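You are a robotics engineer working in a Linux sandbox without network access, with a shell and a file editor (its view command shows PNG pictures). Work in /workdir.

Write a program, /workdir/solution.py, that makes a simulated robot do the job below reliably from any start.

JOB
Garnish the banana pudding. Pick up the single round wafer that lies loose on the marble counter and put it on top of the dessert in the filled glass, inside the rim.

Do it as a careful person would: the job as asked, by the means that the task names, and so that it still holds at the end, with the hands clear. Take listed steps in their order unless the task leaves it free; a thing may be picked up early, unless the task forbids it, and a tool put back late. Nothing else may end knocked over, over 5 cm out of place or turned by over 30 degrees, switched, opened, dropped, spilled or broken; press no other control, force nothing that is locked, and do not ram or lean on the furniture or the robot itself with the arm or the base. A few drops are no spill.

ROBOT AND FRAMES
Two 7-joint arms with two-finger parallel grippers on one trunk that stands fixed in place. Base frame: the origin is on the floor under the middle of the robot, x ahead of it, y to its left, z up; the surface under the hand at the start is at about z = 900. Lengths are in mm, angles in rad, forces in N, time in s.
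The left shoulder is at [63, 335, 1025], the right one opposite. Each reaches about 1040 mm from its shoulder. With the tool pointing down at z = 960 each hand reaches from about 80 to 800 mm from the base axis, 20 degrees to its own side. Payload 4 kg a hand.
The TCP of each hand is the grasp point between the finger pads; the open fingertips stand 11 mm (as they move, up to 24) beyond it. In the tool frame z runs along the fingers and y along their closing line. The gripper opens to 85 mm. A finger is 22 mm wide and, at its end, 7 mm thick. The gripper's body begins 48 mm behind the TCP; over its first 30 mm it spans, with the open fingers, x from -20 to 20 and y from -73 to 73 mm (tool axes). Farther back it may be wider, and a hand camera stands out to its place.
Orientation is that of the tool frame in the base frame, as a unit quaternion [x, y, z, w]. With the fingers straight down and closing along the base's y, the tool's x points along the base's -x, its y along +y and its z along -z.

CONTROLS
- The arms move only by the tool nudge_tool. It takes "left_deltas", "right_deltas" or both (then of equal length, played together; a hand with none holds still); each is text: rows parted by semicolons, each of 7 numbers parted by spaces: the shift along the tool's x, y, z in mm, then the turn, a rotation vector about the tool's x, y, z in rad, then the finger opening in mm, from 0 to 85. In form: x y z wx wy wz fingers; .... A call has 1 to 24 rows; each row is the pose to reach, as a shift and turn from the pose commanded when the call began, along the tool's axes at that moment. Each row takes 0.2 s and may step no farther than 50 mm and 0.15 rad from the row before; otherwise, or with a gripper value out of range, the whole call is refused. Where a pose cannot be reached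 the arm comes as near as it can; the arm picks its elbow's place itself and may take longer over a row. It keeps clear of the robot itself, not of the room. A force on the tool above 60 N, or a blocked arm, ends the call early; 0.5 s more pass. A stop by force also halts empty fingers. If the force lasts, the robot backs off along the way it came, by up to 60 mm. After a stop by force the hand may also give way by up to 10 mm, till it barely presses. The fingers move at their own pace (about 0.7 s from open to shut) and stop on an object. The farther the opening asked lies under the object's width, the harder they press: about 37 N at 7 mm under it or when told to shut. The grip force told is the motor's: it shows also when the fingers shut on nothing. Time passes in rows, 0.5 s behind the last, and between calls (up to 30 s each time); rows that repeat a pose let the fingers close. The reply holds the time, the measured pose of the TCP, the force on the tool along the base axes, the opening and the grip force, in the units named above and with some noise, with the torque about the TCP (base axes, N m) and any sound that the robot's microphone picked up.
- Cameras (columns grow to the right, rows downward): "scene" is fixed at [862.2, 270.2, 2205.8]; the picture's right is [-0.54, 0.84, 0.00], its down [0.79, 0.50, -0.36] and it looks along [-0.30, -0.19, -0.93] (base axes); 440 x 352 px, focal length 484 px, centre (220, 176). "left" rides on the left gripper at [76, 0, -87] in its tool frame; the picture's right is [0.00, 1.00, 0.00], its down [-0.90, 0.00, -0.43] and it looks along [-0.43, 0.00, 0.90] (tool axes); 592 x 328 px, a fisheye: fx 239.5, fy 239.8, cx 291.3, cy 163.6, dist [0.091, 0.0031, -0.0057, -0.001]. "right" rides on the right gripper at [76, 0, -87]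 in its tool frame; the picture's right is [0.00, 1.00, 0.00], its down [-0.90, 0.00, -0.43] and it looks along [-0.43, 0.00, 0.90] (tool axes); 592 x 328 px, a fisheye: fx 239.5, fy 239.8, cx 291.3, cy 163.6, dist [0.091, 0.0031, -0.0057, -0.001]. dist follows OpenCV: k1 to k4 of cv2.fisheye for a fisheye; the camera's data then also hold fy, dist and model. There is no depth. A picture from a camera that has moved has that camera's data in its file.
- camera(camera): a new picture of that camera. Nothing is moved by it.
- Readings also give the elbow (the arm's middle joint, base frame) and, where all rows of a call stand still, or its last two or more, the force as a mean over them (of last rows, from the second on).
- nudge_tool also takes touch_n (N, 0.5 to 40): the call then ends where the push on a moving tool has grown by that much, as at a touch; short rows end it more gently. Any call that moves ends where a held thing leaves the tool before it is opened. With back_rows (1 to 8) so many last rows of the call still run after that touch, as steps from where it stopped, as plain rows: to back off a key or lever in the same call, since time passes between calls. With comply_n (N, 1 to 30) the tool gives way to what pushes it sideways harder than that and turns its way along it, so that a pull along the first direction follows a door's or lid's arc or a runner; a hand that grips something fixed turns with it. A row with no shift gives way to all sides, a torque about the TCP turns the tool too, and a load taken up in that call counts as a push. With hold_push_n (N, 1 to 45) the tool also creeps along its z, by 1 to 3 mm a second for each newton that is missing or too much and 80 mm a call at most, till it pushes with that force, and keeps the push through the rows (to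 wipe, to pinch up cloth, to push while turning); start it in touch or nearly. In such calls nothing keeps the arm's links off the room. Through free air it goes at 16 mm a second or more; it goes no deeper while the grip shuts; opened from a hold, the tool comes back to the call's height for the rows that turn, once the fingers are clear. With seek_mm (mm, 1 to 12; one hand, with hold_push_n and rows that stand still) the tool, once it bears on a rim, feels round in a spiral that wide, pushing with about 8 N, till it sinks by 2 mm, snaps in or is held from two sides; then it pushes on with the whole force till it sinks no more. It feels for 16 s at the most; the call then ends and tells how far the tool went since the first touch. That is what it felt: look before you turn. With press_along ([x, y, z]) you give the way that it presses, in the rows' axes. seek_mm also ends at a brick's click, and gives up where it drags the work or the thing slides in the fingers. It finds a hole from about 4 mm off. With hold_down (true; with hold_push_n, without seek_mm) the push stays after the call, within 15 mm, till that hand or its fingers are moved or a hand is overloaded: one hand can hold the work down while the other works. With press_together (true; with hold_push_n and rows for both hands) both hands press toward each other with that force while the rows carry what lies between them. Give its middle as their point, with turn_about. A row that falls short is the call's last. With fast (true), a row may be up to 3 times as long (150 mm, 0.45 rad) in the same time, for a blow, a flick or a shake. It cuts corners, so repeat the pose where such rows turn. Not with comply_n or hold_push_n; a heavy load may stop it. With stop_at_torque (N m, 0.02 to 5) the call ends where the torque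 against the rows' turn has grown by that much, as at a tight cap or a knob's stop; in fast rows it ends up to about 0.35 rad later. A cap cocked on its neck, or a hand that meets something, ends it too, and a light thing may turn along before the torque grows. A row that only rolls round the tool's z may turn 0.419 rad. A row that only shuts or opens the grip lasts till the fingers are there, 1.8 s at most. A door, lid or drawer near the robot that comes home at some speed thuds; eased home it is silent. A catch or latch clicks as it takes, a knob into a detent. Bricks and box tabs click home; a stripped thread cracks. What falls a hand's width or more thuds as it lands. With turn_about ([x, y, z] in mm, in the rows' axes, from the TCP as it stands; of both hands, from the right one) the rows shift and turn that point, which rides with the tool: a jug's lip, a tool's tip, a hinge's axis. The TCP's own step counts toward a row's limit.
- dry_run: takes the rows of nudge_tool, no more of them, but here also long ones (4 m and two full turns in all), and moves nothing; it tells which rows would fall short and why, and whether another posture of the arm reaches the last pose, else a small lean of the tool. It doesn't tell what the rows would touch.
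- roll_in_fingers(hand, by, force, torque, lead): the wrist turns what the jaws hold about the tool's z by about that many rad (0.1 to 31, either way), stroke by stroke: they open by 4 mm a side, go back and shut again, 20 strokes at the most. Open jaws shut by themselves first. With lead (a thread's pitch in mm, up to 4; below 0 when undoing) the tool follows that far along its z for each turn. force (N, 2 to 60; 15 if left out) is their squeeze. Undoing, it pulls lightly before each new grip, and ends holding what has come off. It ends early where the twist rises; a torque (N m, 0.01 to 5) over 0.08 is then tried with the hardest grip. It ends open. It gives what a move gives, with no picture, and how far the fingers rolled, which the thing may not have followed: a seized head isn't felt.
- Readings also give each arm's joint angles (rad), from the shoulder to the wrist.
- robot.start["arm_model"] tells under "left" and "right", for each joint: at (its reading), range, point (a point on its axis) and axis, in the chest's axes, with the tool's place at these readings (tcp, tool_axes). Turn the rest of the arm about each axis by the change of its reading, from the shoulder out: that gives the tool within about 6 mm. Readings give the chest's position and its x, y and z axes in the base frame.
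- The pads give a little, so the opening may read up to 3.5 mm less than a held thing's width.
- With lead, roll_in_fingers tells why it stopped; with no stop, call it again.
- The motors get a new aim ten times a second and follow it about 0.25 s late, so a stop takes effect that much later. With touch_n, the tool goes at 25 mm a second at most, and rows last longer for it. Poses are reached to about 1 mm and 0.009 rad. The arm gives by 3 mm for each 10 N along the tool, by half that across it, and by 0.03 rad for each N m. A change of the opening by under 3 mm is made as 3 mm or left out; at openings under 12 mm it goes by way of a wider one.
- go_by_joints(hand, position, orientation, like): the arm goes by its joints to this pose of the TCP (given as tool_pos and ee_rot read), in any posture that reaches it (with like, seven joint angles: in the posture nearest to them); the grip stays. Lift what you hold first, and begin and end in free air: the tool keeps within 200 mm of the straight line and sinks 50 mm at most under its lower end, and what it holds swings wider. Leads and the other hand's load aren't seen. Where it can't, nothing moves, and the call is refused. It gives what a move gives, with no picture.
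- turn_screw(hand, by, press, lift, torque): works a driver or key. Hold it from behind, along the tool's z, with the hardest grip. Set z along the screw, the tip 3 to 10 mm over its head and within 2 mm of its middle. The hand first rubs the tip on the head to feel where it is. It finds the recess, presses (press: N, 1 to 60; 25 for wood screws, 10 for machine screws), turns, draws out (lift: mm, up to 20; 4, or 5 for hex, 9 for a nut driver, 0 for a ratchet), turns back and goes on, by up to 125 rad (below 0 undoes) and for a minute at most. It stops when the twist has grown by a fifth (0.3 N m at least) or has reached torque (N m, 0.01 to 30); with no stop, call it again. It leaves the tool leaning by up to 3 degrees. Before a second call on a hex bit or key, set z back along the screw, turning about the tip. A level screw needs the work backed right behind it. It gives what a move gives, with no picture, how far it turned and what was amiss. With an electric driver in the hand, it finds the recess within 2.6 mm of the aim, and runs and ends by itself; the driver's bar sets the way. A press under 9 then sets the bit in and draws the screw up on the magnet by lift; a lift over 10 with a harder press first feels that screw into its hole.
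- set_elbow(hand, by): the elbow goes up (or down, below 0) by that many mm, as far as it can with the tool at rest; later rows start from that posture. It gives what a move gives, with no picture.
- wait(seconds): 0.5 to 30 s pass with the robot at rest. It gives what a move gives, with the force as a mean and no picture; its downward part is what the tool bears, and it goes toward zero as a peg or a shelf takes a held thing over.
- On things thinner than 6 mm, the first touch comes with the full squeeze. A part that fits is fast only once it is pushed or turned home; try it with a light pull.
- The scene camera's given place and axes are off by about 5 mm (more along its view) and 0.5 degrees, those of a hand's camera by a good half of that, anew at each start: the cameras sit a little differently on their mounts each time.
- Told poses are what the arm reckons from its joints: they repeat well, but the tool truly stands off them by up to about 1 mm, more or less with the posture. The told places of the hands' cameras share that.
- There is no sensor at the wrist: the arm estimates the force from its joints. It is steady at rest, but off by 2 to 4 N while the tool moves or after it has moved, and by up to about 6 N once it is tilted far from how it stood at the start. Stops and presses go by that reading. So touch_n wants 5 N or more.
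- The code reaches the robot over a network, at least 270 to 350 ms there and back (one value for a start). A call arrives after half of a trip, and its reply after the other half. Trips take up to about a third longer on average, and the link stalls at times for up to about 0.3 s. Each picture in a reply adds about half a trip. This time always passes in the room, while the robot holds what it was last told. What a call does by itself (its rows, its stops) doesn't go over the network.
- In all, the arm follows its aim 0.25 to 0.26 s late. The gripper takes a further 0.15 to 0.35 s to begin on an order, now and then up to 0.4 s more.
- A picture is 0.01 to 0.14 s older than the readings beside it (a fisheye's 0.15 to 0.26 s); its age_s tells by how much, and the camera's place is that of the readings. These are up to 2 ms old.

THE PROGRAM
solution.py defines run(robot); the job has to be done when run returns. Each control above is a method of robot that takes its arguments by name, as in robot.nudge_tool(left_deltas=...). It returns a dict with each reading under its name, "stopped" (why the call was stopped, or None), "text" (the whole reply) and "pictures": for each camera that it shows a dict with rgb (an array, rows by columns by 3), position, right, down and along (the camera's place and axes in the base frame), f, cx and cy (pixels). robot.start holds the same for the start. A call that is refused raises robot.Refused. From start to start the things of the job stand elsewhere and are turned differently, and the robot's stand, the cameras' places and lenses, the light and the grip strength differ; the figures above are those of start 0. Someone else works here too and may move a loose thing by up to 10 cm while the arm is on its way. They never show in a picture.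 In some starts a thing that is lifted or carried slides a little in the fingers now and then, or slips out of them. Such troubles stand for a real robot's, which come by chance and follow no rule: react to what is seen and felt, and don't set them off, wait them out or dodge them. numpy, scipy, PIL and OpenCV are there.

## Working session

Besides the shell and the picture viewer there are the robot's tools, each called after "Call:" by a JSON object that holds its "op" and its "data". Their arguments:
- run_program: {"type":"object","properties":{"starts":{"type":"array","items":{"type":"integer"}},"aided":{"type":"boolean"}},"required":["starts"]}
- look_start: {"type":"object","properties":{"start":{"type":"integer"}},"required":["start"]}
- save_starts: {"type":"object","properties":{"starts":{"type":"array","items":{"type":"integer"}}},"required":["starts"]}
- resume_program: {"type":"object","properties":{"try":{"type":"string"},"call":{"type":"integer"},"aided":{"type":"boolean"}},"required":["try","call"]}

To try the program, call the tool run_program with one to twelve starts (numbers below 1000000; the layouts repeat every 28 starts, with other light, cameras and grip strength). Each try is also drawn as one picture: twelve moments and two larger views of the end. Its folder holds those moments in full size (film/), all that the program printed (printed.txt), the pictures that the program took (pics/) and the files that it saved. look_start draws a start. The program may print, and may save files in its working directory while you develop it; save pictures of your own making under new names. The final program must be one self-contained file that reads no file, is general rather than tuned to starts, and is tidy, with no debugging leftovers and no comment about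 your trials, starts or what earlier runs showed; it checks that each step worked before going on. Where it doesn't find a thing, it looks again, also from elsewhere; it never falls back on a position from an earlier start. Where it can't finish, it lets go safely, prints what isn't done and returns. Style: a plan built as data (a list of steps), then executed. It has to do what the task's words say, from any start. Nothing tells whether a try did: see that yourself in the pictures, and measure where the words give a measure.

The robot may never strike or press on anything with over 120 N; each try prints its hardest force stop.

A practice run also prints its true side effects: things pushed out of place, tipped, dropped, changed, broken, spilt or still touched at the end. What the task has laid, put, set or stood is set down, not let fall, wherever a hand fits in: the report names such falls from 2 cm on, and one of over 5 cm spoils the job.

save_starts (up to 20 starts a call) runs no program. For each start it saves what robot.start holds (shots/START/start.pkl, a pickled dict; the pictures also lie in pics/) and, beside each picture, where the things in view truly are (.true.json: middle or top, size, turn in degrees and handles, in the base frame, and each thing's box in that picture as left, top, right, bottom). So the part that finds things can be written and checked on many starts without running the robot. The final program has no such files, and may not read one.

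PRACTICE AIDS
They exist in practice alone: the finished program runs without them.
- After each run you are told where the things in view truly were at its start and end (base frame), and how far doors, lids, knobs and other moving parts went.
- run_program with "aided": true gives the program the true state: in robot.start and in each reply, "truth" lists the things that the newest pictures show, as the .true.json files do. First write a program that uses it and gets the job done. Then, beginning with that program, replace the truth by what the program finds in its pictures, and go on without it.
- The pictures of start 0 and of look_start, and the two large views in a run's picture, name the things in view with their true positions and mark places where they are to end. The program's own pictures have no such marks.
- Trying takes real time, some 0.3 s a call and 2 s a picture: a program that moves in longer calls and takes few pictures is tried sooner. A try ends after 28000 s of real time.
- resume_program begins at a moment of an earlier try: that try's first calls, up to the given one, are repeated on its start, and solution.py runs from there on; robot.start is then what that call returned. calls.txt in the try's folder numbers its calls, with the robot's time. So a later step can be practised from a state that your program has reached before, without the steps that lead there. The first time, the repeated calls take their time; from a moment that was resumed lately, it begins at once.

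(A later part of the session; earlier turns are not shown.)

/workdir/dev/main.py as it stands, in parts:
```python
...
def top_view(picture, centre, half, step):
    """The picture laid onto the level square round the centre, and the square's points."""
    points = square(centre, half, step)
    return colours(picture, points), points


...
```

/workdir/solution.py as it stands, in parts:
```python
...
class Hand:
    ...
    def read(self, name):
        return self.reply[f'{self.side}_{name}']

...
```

Call:
{"op": "run_program", "data": {"starts": [3004,3033,3062,3091,3120,3149,3178,3207,3236,3265,3294,3323]}}

```text
start 3004: the program ran to its end; ended at 89 s after 46 calls; force stops 0; side effects: none; picture: runs/035_start3004/film.png
truly, at the start (base frame, mm): vanilla wafer middle [390.0, 238.0, 904.0], turned -92.0 degrees; glass of banana pudding middle [765.0, -77.0, 980.0], turned -92.0 degrees; vanilla wafer middle [743.0, -91.0, 1007.0], turned -62.0 degrees
truly, at the end (base frame, mm): vanilla wafer middle [766.0, -81.0, 1018.0], turned -170.0 degrees; glass of banana pudding middle [765.0, -77.0, 980.0], turned -92.0 degrees; measuring jug middle [375.0, 590.0, 972.0], turned -80.0 degrees; kitchen scale tare button middle [498.0, 499.0, 919.0], slid to -0.0 (shut 0.0, open 2.0); kitchen scale middle [580.0, 560.0, 909.0], turned -86.0 degrees
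truly, parts that move: kitchen scale tare button slides from 0 (shut) to 2 (open) mm: -0 at the start, -0 to -0 on the way, -0 at the end; top utensil unit drawer slides from 0 (shut) to 475 (open) mm: 0 at the start, 0 to 0 on the way, 0 at the end; second utensil unit drawer slides from 0 (shut) to 475 (open) mm: 0 at the start, 0 to 0 on the way, 0 at the end
Done: the wafer lies on the dessert, inside the rim.

start 3033: the program ran to its end; ended at 88 s after 45 calls; force stops 0; side effects: none; picture: runs/035_start3033/film.png
truly, at the start (base frame, mm): vanilla wafer middle [510.0, 178.0, 904.0], turned -121.0 degrees; glass of banana pudding middle [765.0, -77.0, 980.0], turned -92.0 degrees
truly, at the end (base frame, mm): vanilla wafer middle [757.0, -80.0, 1017.0], turned -125.0 degrees; glass of banana pudding middle [765.0, -77.0, 980.0], turned -92.0 degrees; measuring jug middle [375.0, 590.0, 972.0], turned -80.0 degrees; kitchen scale tare button middle [498.0, 499.0, 919.0], slid to -0.0 (shut 0.0, open 2.0); kitchen scale middle [580.0, 560.0, 909.0], turned -86.0 degrees
truly, parts that move: kitchen scale tare button slides from 0 (shut) to 2 (open) mm: -0 at the start, -0 to -0 on the way, -0 at the end; top utensil unit drawer slides from 0 (shut) to 475 (open) mm: 0 at the start, 0 to 0 on the way, 0 at the end; second utensil unit drawer slides from 0 (shut) to 475 (open) mm: 0 at the start, 0 to 0 on the way, 0 at the end
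Done: the wafer lies on the dessert, inside the rim.

start 3062: the program ran to its end; ended at 119 s after 63 calls; force stops 0; side effects: none; picture: runs/035_start3062/film.png
truly, at the start (base frame, mm): vanilla wafer middle [528.0, -162.0, 904.0], turned 31.0 degrees; glass of banana pudding middle [815.0, -77.0, 980.0], turned -92.0 degrees
truly, at the end (base frame, mm): vanilla wafer middle [806.0, -77.0, 1020.0], turned -106.0 degrees; glass of banana pudding middle [815.0, -77.0, 980.0], turned -92.0 degrees; measuring jug middle [425.0, 590.0, 972.0], turned -80.0 degrees; kitchen scale tare button middle [548.0, 499.0, 919.0], slid to -0.0 (shut 0.0, open 2.0)
truly, parts that move: kitchen scale tare button slides from 0 (shut) to 2 (open) mm: -0 at the start, -0 to -0 on the way, -0 at the end
Could not see it on the dessert; going back to: find the wafer.
Done: the wafer lies on the dessert, inside the rim.

start 3091: the program ran to its end; ended at 87 s after 46 calls; force stops 0; side effects: none; picture: runs/035_start3091/film.png
truly, at the start (base frame, mm): vanilla wafer middle [397.0, 223.0, 904.0], turned -6.0 degrees; glass of banana pudding middle [865.0, 23.0, 980.0], turned -92.0 degrees
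truly, at the end (base frame, mm): vanilla wafer middle [859.0, 12.0, 1019.0], turned 48.0 degrees; glass of banana pudding middle [865.0, 23.0, 980.0], turned -92.0 degrees; measuring jug middle [475.0, 690.0, 972.0], turned -80.0 degrees
truly, parts that move: kitchen scale tare button slides from 0 (shut) to 2 (open) mm: -0 at the start, -0 to -0 on the way, -0 at the end; top utensil unit drawer slides from 0 (shut) to 475 (open) mm: 0 at the start, 0 to 0 on the way, 0 at the end; left dish cupboard door turns from 0 (shut) to 108 (open) degrees: 0 at the start, 0 to 0 on the way, 0 at the end
Done: the wafer lies on the dessert, inside the rim.

start 3120: the program ran to its end; ended at 89 s after 45 calls; force stops 0; side effects: none; picture: runs/035_start3120/film.png
truly, at the start (base frame, mm): vanilla wafer middle [476.0, 186.0, 904.0], turned -170.0 degrees; glass of banana pudding middle [765.0, -77.0, 980.0], turned -92.0 degrees
truly, at the end (base frame, mm): vanilla wafer middle [756.0, -77.0, 1018.0], turned -126.0 degrees; glass of banana pudding middle [765.0, -77.0, 980.0], turned -92.0 degrees; measuring jug middle [375.0, 590.0, 972.0], turned -80.0 degrees; kitchen scale tare button middle [498.0, 499.0, 919.0], slid to -0.0 (shut 0.0, open 2.0); kitchen scale middle [580.0, 560.0, 909.0], turned -86.0 degrees
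truly, parts that move: kitchen scale tare button slides from 0 (shut) to 2 (open) mm: -0 at the start, -0 to -0 on the way, -0 at the end; top utensil unit drawer slides from 0 (shut) to 475 (open) mm: 0 at the start, 0 to 0 on the way, 0 at the end; second utensil unit drawer slides from 0 (shut) to 475 (open) mm: 0 at the start, 0 to 0 on the way, 0 at the end
Done: the wafer lies on the dessert, inside the rim.

start 3149: the program ran to its end; ended at 88 s after 45 calls; force stops 0; side effects: none; picture: runs/035_start3149/film.png
truly, at the start (base frame, mm): vanilla wafer middle [572.0, 105.0, 904.0], turned -177.0 degrees; glass of banana pudding middle [815.0, -27.0, 980.0], turned -92.0 degrees
truly, at the end (base frame, mm): vanilla wafer middle [806.0, -28.0, 1015.0], turned -110.0 degrees; glass of banana pudding middle [815.0, -27.0, 980.0], turned -92.0 degrees; measuring jug middle [425.0, 640.0, 972.0], turned -80.0 degrees; kitchen scale tare button middle [548.0, 549.0, 919.0], slid to -0.0 (shut 0.0, open 2.0)
truly, parts that move: kitchen scale tare button slides from 0 (shut) to 2 (open) mm: -0 at the start, -0 to -0 on the way, -0 at the end; top utensil unit drawer slides from 0 (shut) to 475 (open) mm: 0 at the start, 0 to 0 on the way, 0 at the end
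Done: the wafer lies on the dessert, inside the rim.

start 3178: the program ran to its end; ended at 187 s after 94 calls; force stops 0; side effects: none; picture: runs/035_start3178/film.png
truly, at the start (base frame, mm): vanilla wafer middle [499.0, 34.0, 904.0], turned -46.0 degrees; glass of banana pudding middle [865.0, 23.0, 980.0], turned -92.0 degrees
truly, at the end (base frame, mm): vanilla wafer middle [858.0, 16.0, 1017.0], turned -107.0 degrees; glass of banana pudding middle [865.0, 23.0, 980.0], turned -92.0 degrees
truly, parts that move: left dish cupboard door turns from 0 (shut) to 108 (open) degrees: 0 at the start, 0 to 0 on the way, 0 at the end
Could not pick the wafer up; going back to: aim at the wafer.
Could not carry it to the glass; going back to: find the wafer.
Could not carry it to the glass; going back to: find the wafer.
Could not pick the wafer up; going back to: aim at the wafer.
Done: the wafer lies on the dessert, inside the rim.

start 3207: the program ran to its end; ended at 82 s after 45 calls; force stops 0; side effects: none; picture: runs/035_start3207/film.png
truly, at the start (base frame, mm): vanilla wafer middle [473.0, -82.0, 904.0], turned 60.0 degrees; glass of banana pudding middle [815.0, -77.0, 980.0], turned -92.0 degrees
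truly, at the end (base frame, mm): vanilla wafer middle [811.0, -60.0, 1017.0], turned 27.0 degrees; glass of banana pudding middle [815.0, -77.0, 980.0], turned -92.0 degrees; measuring jug middle [425.0, 590.0, 972.0], turned -80.0 degrees; kitchen scale tare button middle [548.0, 499.0, 919.0], slid to -0.0 (shut 0.0, open 2.0)
truly, parts that move: kitchen scale tare button slides from 0 (shut) to 2 (open) mm: -0 at the start, -0 to -0 on the way, -0 at the end
Done: the wafer lies on the dessert, inside the rim.

start 3236: the program ran to its end; ended at 91 s after 46 calls; force stops 0; side effects: none; picture: runs/035_start3236/film.png
truly, at the start (base frame, mm): vanilla wafer middle [388.0, -228.0, 904.0], turned 154.0 degrees; glass of banana pudding middle [815.0, -77.0, 980.0], turned -92.0 degrees
truly, at the end (base frame, mm): vanilla wafer middle [806.0, -76.0, 1018.0], turned -128.0 degrees; glass of banana pudding middle [815.0, -77.0, 980.0], turned -92.0 degrees; measuring jug middle [425.0, 590.0, 972.0], turned -80.0 degrees; kitchen scale tare button middle [548.0, 499.0, 919.0], slid to -0.0 (shut 0.0, open 2.0)
truly, parts that move: kitchen scale tare button slides from 0 (shut) to 2 (open) mm: -0 at the start, -0 to -0 on the way, -0 at the end
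Done: the wafer lies on the dessert, inside the rim.

start 3265: the program ran to its end; ended at 88 s after 45 calls; force stops 0; side effects: none; picture: runs/035_start3265/film.png
truly, at the start (base frame, mm): vanilla wafer middle [511.0, 137.0, 904.0], turned -13.0 degrees; glass of banana pudding middle [815.0, -77.0, 980.0], turned -92.0 degrees
truly, at the end (base frame, mm): vanilla wafer middle [807.0, -70.0, 1018.0], turned -89.0 degrees; glass of banana pudding middle [815.0, -77.0, 980.0], turned -92.0 degrees; measuring jug middle [425.0, 590.0, 972.0], turned -80.0 degrees; kitchen scale tare button middle [548.0, 499.0, 919.0], slid to -0.0 (shut 0.0, open 2.0)
truly, parts that move: kitchen scale tare button slides from 0 (shut) to 2 (open) mm: -0 at the start, -0 to -0 on the way, -0 at the end; top utensil unit drawer slides from 0 (shut) to 475 (open) mm: 0 at the start, 0 to 0 on the way, 0 at the end; second utensil unit drawer slides from 0 (shut) to 475 (open) mm: 0 at the start, 0 to 0 on the way, 0 at the end
Done: the wafer lies on the dessert, inside the rim.

start 3294: the program ran to its end; ended at 82 s after 45 calls; force stops 0; side effects: none; picture: runs/035_start3294/film.png
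truly, at the start (base frame, mm): vanilla wafer middle [563.0, -198.0, 904.0], turned 71.0 degrees; glass of banana pudding middle [865.0, -77.0, 980.0], turned -92.0 degrees
truly, at the end (base frame, mm): vanilla wafer middle [860.0, -61.0, 1017.0], turned 94.0 degrees; glass of banana pudding middle [865.0, -77.0, 980.0], turned -92.0 degrees; measuring jug middle [475.0, 590.0, 972.0], turned -80.0 degrees; kitchen scale tare button middle [598.0, 499.0, 919.0], slid to -0.0 (shut 0.0, open 2.0)
truly, parts that move: kitchen scale tare button slides from 0 (shut) to 2 (open) mm: -0 at the start, -0 to -0 on the way, -0 at the end
Done: the wafer lies on the dessert, inside the rim.

start 3323: the program ran to its end; ended at 91 s after 46 calls; force stops 0; side effects: none; picture: runs/035_start3323/film.png
truly, at the start (base frame, mm): vanilla wafer middle [402.0, -78.0, 904.0], turned -125.0 degrees; glass of banana pudding middle [765.0, 23.0, 980.0], turned -92.0 degrees; banana slice middle [685.0, -148.0, 937.0], turned 74.0 degrees
truly, at the end (base frame, mm): vanilla wafer middle [756.0, 23.0, 1017.0], turned 179.0 degrees; glass of banana pudding middle [765.0, 23.0, 980.0], turned -92.0 degrees; kitchen scale tare button middle [498.0, 599.0, 919.0], slid to -0.0 (shut 0.0, open 2.0); stand mixer beater middle [670.0, -560.0, 1031.0], turned to 0.0 degrees (shut 0.0, open 180.0)
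truly, parts that move: kitchen scale tare button slides from 0 (shut) to 2 (open) mm: -0 at the start, -0 to -0 on the way, -0 at the end; stand mixer beater turns from 0 (shut) to 180 (open) degrees: 0 at the start, 0 to 0 on the way, 0 at the end
Done: the wafer lies on the dessert, inside the rim.
```

```bash
cd /workdir; md5sum solution.py dev/main.py; cat runs/035_start3178/printed.txt; cut -c1-120 runs/035_start3062/calls.txt | sed -n 34,46p
```

```text
d0117e1547f6dd2f30e7077cac0bcc97  solution.py
d0117e1547f6dd2f30e7077cac0bcc97  dev/main.py
Could not pick the wafer up; going back to: aim at the wafer.
Could not carry it to the glass; going back to: find the wafer.
Could not carry it to the glass; going back to: find the wafer.
Could not pick the wafer up; going back to: aim at the wafer.
Done: the wafer lies on the dessert, inside the rim.
34 61.6 s nudge_tool
35 63.4 s nudge_tool
36 65.8 s nudge_tool
37 66.1 s camera
38 68.7 s nudge_tool
39 70.5 s nudge_tool
40 72.8 s nudge_tool
41 73.1 s camera
42 75.4 s nudge_tool
43 75.7 s camera
44 79.0 s nudge_tool
45 79.3 s camera
46 83.9 s nudge_tool
```

View /workdir/runs/035_start3062/film.png

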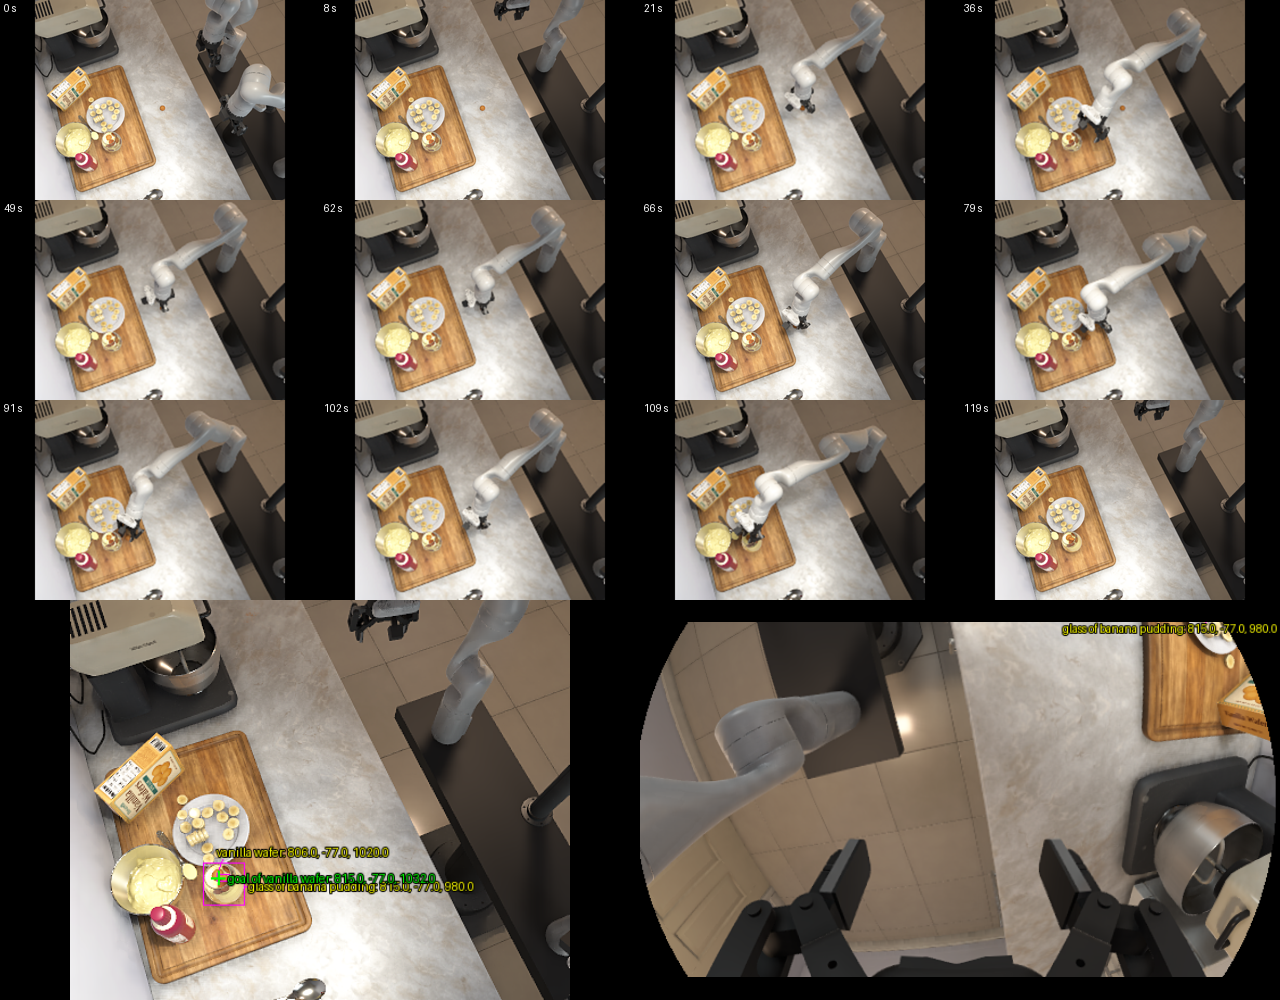

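Call:
{"op": "run_program", "data": {"starts": [4024,4053,4082,4111,4140,4169,4198,4227,4256,4285,4314,4343]}}

```text
start 4024: the program ran to its end; ended at 92 s after 46 calls; force stops 0; side effects: none; picture: runs/036_start4024/film.png
truly, at the start (base frame, mm): vanilla wafer middle [439.0, 204.0, 904.0], turned 168.0 degrees; glass of banana pudding middle [815.0, -27.0, 980.0], turned -92.0 degrees
truly, at the end (base frame, mm): vanilla wafer middle [810.0, -9.0, 1018.0], turned 95.0 degrees; glass of banana pudding middle [815.0, -27.0, 980.0], turned -92.0 degrees; measuring jug middle [425.0, 640.0, 972.0], turned -80.0 degrees; kitchen scale tare button middle [548.0, 549.0, 919.0], slid to -0.0 (shut 0.0, open 2.0)
truly, parts that move: kitchen scale tare button slides from 0 (shut) to 2 (open) mm: -0 at the start, -0 to -0 on the way, -0 at the end; top utensil unit drawer slides from 0 (shut) to 475 (open) mm: 0 at the start, 0 to 0 on the way, 0 at the end; second utensil unit drawer slides from 0 (shut) to 475 (open) mm: 0 at the start, 0 to 0 on the way, 0 at the end
Done: the wafer lies on the dessert, inside the rim.

start 4053: the program ran to its end; ended at 95 s after 46 calls; force stops 0; side effects: none; picture: runs/036_start4053/film.png
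truly, at the start (base frame, mm): vanilla wafer middle [381.0, 84.0, 904.0], turned 88.0 degrees; glass of banana pudding middle [815.0, 23.0, 980.0], turned -92.0 degrees
truly, at the end (base frame, mm): vanilla wafer middle [823.0, 7.0, 1014.0], turned 14.0 degrees; glass of banana pudding middle [815.0, 23.0, 980.0], turned -92.0 degrees
truly, parts that move: kitchen scale tare button slides from 0 (shut) to 2 (open) mm: -0 at the start, -0 to -0 on the way, -0 at the end; left dish cupboard door turns from 0 (shut) to 108 (open) degrees: 0 at the start, 0 to 0 on the way, 0 at the end
Done: the wafer lies on the dessert, inside the rim.

start 4082: the program ran to its end; ended at 86 s after 45 calls; force stops 0; side effects: none; picture: runs/036_start4082/film.png
truly, at the start (base frame, mm): vanilla wafer middle [483.0, -18.0, 904.0], turned 170.0 degrees; glass of banana pudding middle [865.0, 23.0, 980.0], turned -92.0 degrees
truly, at the end (base frame, mm): vanilla wafer middle [857.0, 24.0, 1019.0], turned -166.0 degrees; glass of banana pudding middle [865.0, 23.0, 980.0], turned -92.0 degrees; measuring jug middle [475.0, 690.0, 972.0], turned -80.0 degrees
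truly, parts that move: left dish cupboard door turns from 0 (shut) to 108 (open) degrees: 0 at the start, 0 to 0 on the way, 0 at the end
Done: the wafer lies on the dessert, inside the rim.

start 4111: the program ran to its end; ended at 116 s after 60 calls; force stops 0; side effects: none; picture: runs/036_start4111/film.png
truly, at the start (base frame, mm): vanilla wafer middle [345.0, 56.0, 904.0], turned -32.0 degrees; glass of banana pudding middle [815.0, -77.0, 980.0], turned -92.0 degrees
truly, at the end (base frame, mm): vanilla wafer middle [812.0, -84.0, 1014.0], turned 176.0 degrees; glass of banana pudding middle [815.0, -77.0, 980.0], turned -92.0 degrees; measuring jug middle [425.0, 590.0, 972.0], turned -80.0 degrees; kitchen scale tare button middle [548.0, 499.0, 919.0], slid to -0.0 (shut 0.0, open 2.0)
truly, parts that move: kitchen scale tare button slides from 0 (shut) to 2 (open) mm: -0 at the start, -0 to -0 on the way, -0 at the end; left dish cupboard door turns from 0 (shut) to 108 (open) degrees: 0 at the start, 0 to 0 on the way, 0 at the end
Could not bring it over the glass; going back to: find the wafer.
Done: the wafer lies on the dessert, inside the rim.

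start 4140: the program ran to its end; ended at 89 s after 46 calls; force stops 0; side effects: none; picture: runs/036_start4140/film.png
truly, at the start (base frame, mm): vanilla wafer middle [352.0, -135.0, 904.0], turned -92.0 degrees; glass of banana pudding middle [815.0, -77.0, 980.0], turned -92.0 degrees
truly, at the end (base frame, mm): vanilla wafer middle [810.0, -59.0, 1017.0], turned -67.0 degrees; glass of banana pudding middle [815.0, -77.0, 980.0], turned -92.0 degrees; measuring jug middle [425.0, 590.0, 972.0], turned -80.0 degrees; kitchen scale tare button middle [548.0, 499.0, 919.0], slid to -0.0 (shut 0.0, open 2.0)
truly, parts that move: kitchen scale tare button slides from 0 (shut) to 2 (open) mm: -0 at the start, -0 to -0 on the way, -0 at the end; left dish cupboard door turns from 0 (shut) to 108 (open) degrees: 0 at the start, 0 to 0 on the way, 0 at the end
Done: the wafer lies on the dessert, inside the rim.

start 4169: the program ran to its end; ended at 87 s after 45 calls; force stops 0; side effects: none; picture: runs/036_start4169/film.png
truly, at the start (base frame, mm): vanilla wafer middle [498.0, -99.0, 904.0], turned 7.0 degrees; glass of banana pudding middle [815.0, -77.0, 980.0], turned -92.0 degrees
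truly, at the end (base frame, mm): vanilla wafer middle [811.0, -60.0, 1017.0], turned 97.0 degrees; glass of banana pudding middle [815.0, -77.0, 980.0], turned -92.0 degrees; measuring jug middle [425.0, 590.0, 972.0], turned -80.0 degrees; kitchen scale tare button middle [548.0, 499.0, 919.0], slid to -0.0 (shut 0.0, open 2.0)
truly, parts that move: kitchen scale tare button slides from 0 (shut) to 2 (open) mm: -0 at the start, -0 to -0 on the way, -0 at the end
Done: the wafer lies on the dessert, inside the rim.

start 4198: the program ran to its end; ended at 219 s after 111 calls; force stops 0; side effects: none; picture: runs/036_start4198/film.png
truly, at the start (base frame, mm): vanilla wafer middle [371.0, 192.0, 904.0], turned -37.0 degrees; glass of banana pudding middle [815.0, 23.0, 980.0], turned -92.0 degrees
truly, at the end (base frame, mm): vanilla wafer middle [810.0, 38.0, 1017.0], turned -26.0 degrees; glass of banana pudding middle [815.0, 23.0, 980.0], turned -92.0 degrees; measuring jug middle [425.0, 690.0, 972.0], turned -80.0 degrees
truly, parts that move: kitchen scale tare button slides from 0 (shut) to 2 (open) mm: -0 at the start, -0 to -0 on the way, -0 at the end; top utensil unit drawer slides from 0 (shut) to 475 (open) mm: 0 at the start, 0 to 0 on the way, 0 at the end; left dish cupboard door turns from 0 (shut) to 108 (open) degrees: 0 at the start, 0 to 0 on the way, 0 at the end
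Could not pick the wafer up; going back to: aim at the wafer.
Could not pick the wafer up; going back to: aim at the wafer.
Could not pick the wafer up; going back to: aim at the wafer.
Could not pick the wafer up; going back to: aim at the wafer.
Could not pick the wafer up; going back to: aim at the wafer.
Done: the wafer lies on the dessert, inside the rim.

start 4227: the program ran to its end; ended at 110 s after 58 calls; force stops 0; side effects: none; picture: runs/036_start4227/film.png
truly, at the start (base frame, mm): vanilla wafer middle [539.0, 87.0, 904.0], turned 161.0 degrees; glass of banana pudding middle [815.0, 23.0, 980.0], turned -92.0 degrees
truly, at the end (base frame, mm): vanilla wafer middle [798.0, 36.0, 1022.0], turned -92.0 degrees; glass of banana pudding middle [815.0, 23.0, 980.0], turned -92.0 degrees; measuring jug middle [425.0, 690.0, 972.0], turned -80.0 degrees; kitchen scale tare button middle [548.0, 599.0, 919.0], slid to -0.0 (shut 0.0, open 2.0)
truly, parts that move: kitchen scale tare button slides from 0 (shut) to 2 (open) mm: -0 at the start, -0 to -0 on the way, -0 at the end
Could not carry it to the glass; going back to: find the wafer.
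Done: the wafer lies on the dessert, inside the rim.

start 4256: the program ran to its end; ended at 138 s after 67 calls; force stops 0; side effects: none; picture: runs/036_start4256/film.png
truly, at the start (base frame, mm): vanilla wafer middle [432.0, 143.0, 904.0], turned -116.0 degrees; glass of banana pudding middle [765.0, 23.0, 980.0], turned -92.0 degrees; banana slice middle [685.0, -148.0, 937.0], turned 74.0 degrees; banana slice middle [697.0, -119.0, 934.0], turned -38.0 degrees
truly, at the end (base frame, mm): vanilla wafer middle [758.0, 22.0, 1017.0], turned -128.0 degrees; glass of banana pudding middle [765.0, 23.0, 980.0], turned -92.0 degrees; measuring jug middle [375.0, 690.0, 972.0], turned -80.0 degrees; kitchen scale tare button middle [498.0, 599.0, 919.0], slid to -0.0 (shut 0.0, open 2.0); stand mixer beater middle [670.0, -560.0, 1031.0], turned to 0.0 degrees (shut 0.0, open 180.0)
truly, parts that move: kitchen scale tare button slides from 0 (shut) to 2 (open) mm: -0 at the start, -0 to -0 on the way, -0 at the end; stand mixer beater turns from 0 (shut) to 180 (open) degrees: 0 at the start, 0 to 0 on the way, 0 at the end; top utensil unit drawer slides from 0 (shut) to 475 (open) mm: 0 at the start, 0 to 0 on the way, 0 at the end
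Could not see it on the dessert; going back to: find the wafer.
Done: the wafer lies on the dessert, inside the rim.

start 4285: the program ran to its end; ended at 89 s after 46 calls; force stops 0; side effects: none; picture: runs/036_start4285/film.png
truly, at the start (base frame, mm): vanilla wafer middle [426.0, -108.0, 904.0], turned -12.0 degrees; glass of banana pudding middle [865.0, -77.0, 980.0], turned -92.0 degrees
truly, at the end (base frame, mm): vanilla wafer middle [861.0, -60.0, 1018.0], turned 99.0 degrees; glass of banana pudding middle [865.0, -77.0, 980.0], turned -92.0 degrees; measuring jug middle [475.0, 590.0, 972.0], turned -80.0 degrees; kitchen scale tare button middle [598.0, 499.0, 919.0], slid to -0.0 (shut 0.0, open 2.0)
truly, parts that move: kitchen scale tare button slides from 0 (shut) to 2 (open) mm: -0 at the start, -0 to -0 on the way, -0 at the end; left dish cupboard door turns from 0 (shut) to 108 (open) degrees: 0 at the start, 0 to 0 on the way, 0 at the end
Done: the wafer lies on the dessert, inside the rim.

start 4314: the program ran to its end; ended at 89 s after 45 calls; force stops 0; side effects: none; picture: runs/036_start4314/film.png
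truly, at the start (base frame, mm): vanilla wafer middle [539.0, 106.0, 904.0], turned 4.0 degrees; glass of banana pudding middle [815.0, -27.0, 980.0], turned -92.0 degrees
truly, at the end (base frame, mm): vanilla wafer middle [808.0, -21.0, 1017.0], turned 96.0 degrees; glass of banana pudding middle [815.0, -27.0, 980.0], turned -92.0 degrees; measuring jug middle [425.0, 640.0, 972.0], turned -80.0 degrees; kitchen scale tare button middle [548.0, 549.0, 919.0], slid to -0.0 (shut 0.0, open 2.0)
truly, parts that move: kitchen scale tare button slides from 0 (shut) to 2 (open) mm: -0 at the start, -0 to -0 on the way, -0 at the end; top utensil unit drawer slides from 0 (shut) to 475 (open) mm: 0 at the start, 0 to 0 on the way, 0 at the end
Done: the wafer lies on the dessert, inside the rim.

start 4343: the program ran to its end; ended at 108 s after 56 calls; force stops 0; side effects: none; picture: runs/036_start4343/film.png
truly, at the start (base frame, mm): vanilla wafer middle [486.0, -97.0, 904.0], turned 4.0 degrees; glass of banana pudding middle [865.0, -77.0, 980.0], turned -92.0 degrees
truly, at the end (base frame, mm): vanilla wafer middle [859.0, -89.0, 1015.0], turned 95.0 degrees; glass of banana pudding middle [865.0, -77.0, 980.0], turned -92.0 degrees; measuring jug middle [475.0, 590.0, 972.0], turned -80.0 degrees; kitchen scale tare button middle [598.0, 499.0, 919.0], slid to -0.0 (shut 0.0, open 2.0)
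truly, parts that move: kitchen scale tare button slides from 0 (shut) to 2 (open) mm: -0 at the start, -0 to -0 on the way, -0 at the end
Could not bring it over the glass; going back to: find the wafer.
Done: the wafer lies on the dessert, inside the rim.
```

```bash
cd /workdir; md5sum solution.py runs/036_start4343/solution.py; python - <<'EOF'
import sys, glob, json, numpy as np, cv2
sys.path.insert(0, 'dev')
from main import *
G = {4024:(815,-27),4053:(815,23),4082:(865,23),4111:(815,-77),4140:(815,-77),4169:(815,-77),4198:(815,23),4227:(815,23),4256:(765,23),4285:(865,-77),4314:(815,-27),4343:(865,-77)}
def load(f):
    p = json.load(open(f[:-4] + '.json'))
    p = {k: np.array(v) if isinstance(v, list) else v for k, v in p.items()}
    p['rgb'] = cv2.imread(f)[:, :, ::-1]
    return p
tiles = []
for s, g in G.items():
    fs = [f for f in sorted(glob.glob(f'runs/036_start{s}/pics/*.png')) if 'scene' not in f]
    try:
        im, _ = top_view(load(fs[-1]), np.r_[g, 1018.0], 50, 0.5)
        im = np.ascontiguousarray(np.clip(im, 0, 255).astype(np.uint8)[::-1, ::-1, ::-1])
    except Exception as e:
        print(s, repr(e)); im = cv2.resize(cv2.imread(fs[-1]), (201, 201))
    cv2.putText(im, str(s), (4, 18), 0, 0.6, (255, 0, 0), 2); tiles.append(im)
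cv2.imwrite('v/m.png', np.vstack([np.hstack(tiles[:6]), np.hstack(tiles[6:])]))
print([f.split('/')[-1] for f in sorted(glob.glob('runs/036_start4198/pics/*.png'))])
EOF
```

```text
d0117e1547f6dd2f30e7077cac0bcc97  solution.py
d0117e1547f6dd2f30e7077cac0bcc97  runs/036_start4343/solution.py
['000_left.png', '000_right.png', '000_scene.png', '004_scene.png', '006_left.png', '009_left.png', '011_left.png', '014_left.png', '016_left.png', '019_left.png', '021_left.png', '024_left.png', '026_left.png', '028_left.png', '031_left.png', '033_left.png', '036_left.png', '051_left.png', '053_left.png', '068_left.png', '070_left.png', '084_left.png', '086_left.png', '100_left.png', '102_left.png', '115_left.png', '118_left.png', '128_scene.png', '131_left.png', '136_left.png']
```

View /workdir/v/m.png

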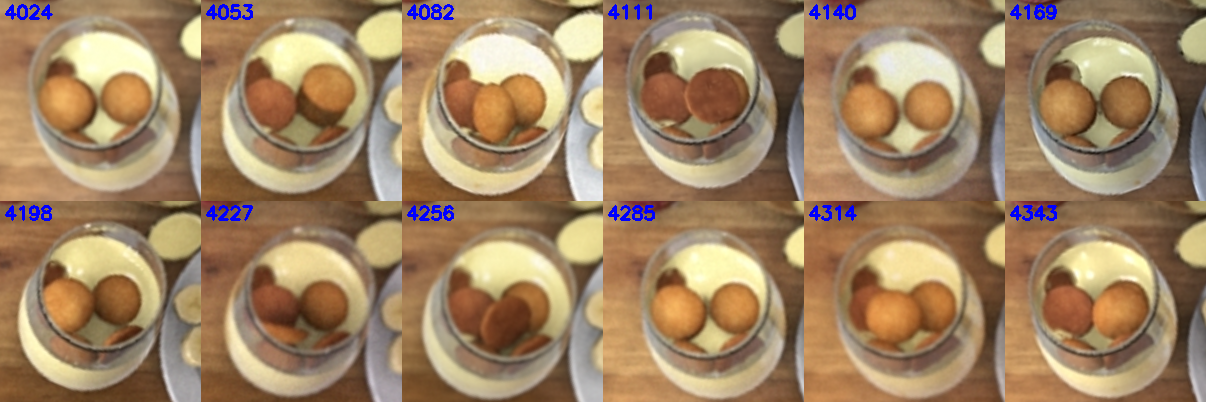

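View /workdir/runs/036_start4198/film.png

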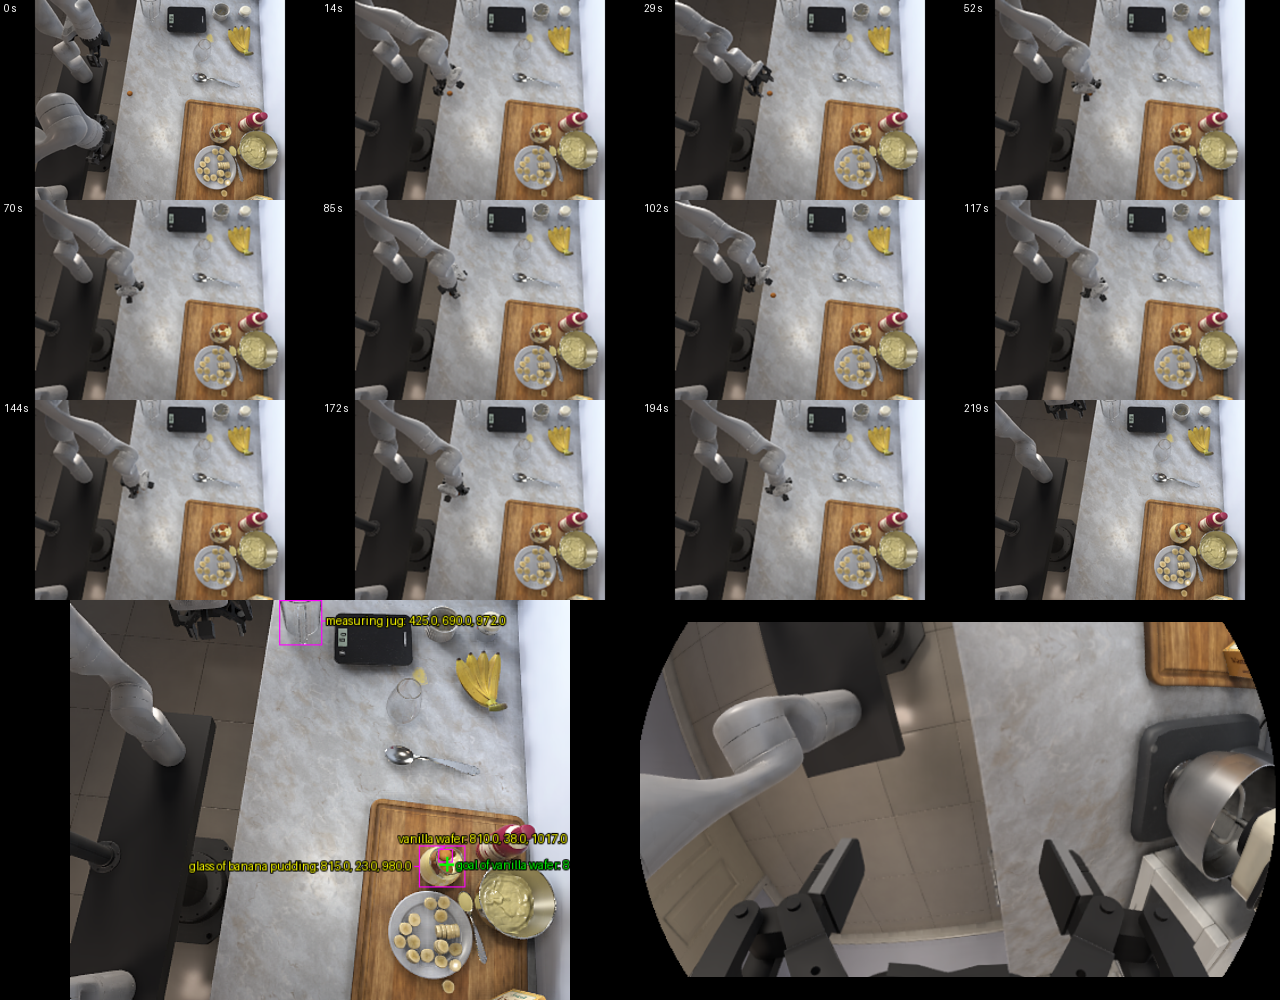

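```bash
cd /workdir && md5sum solution.py && python3 -c "import ast;ast.parse(open('solution.py').read());print('syntax ok')" && wc -l solution.py && grep -nE "open\(|truth|imwrite|pickle|np\.load|\.save\(" solution.py; echo done
```

```text
d0117e1547f6dd2f30e7077cac0bcc97  solution.py
syntax ok
737 solution.py
done
```

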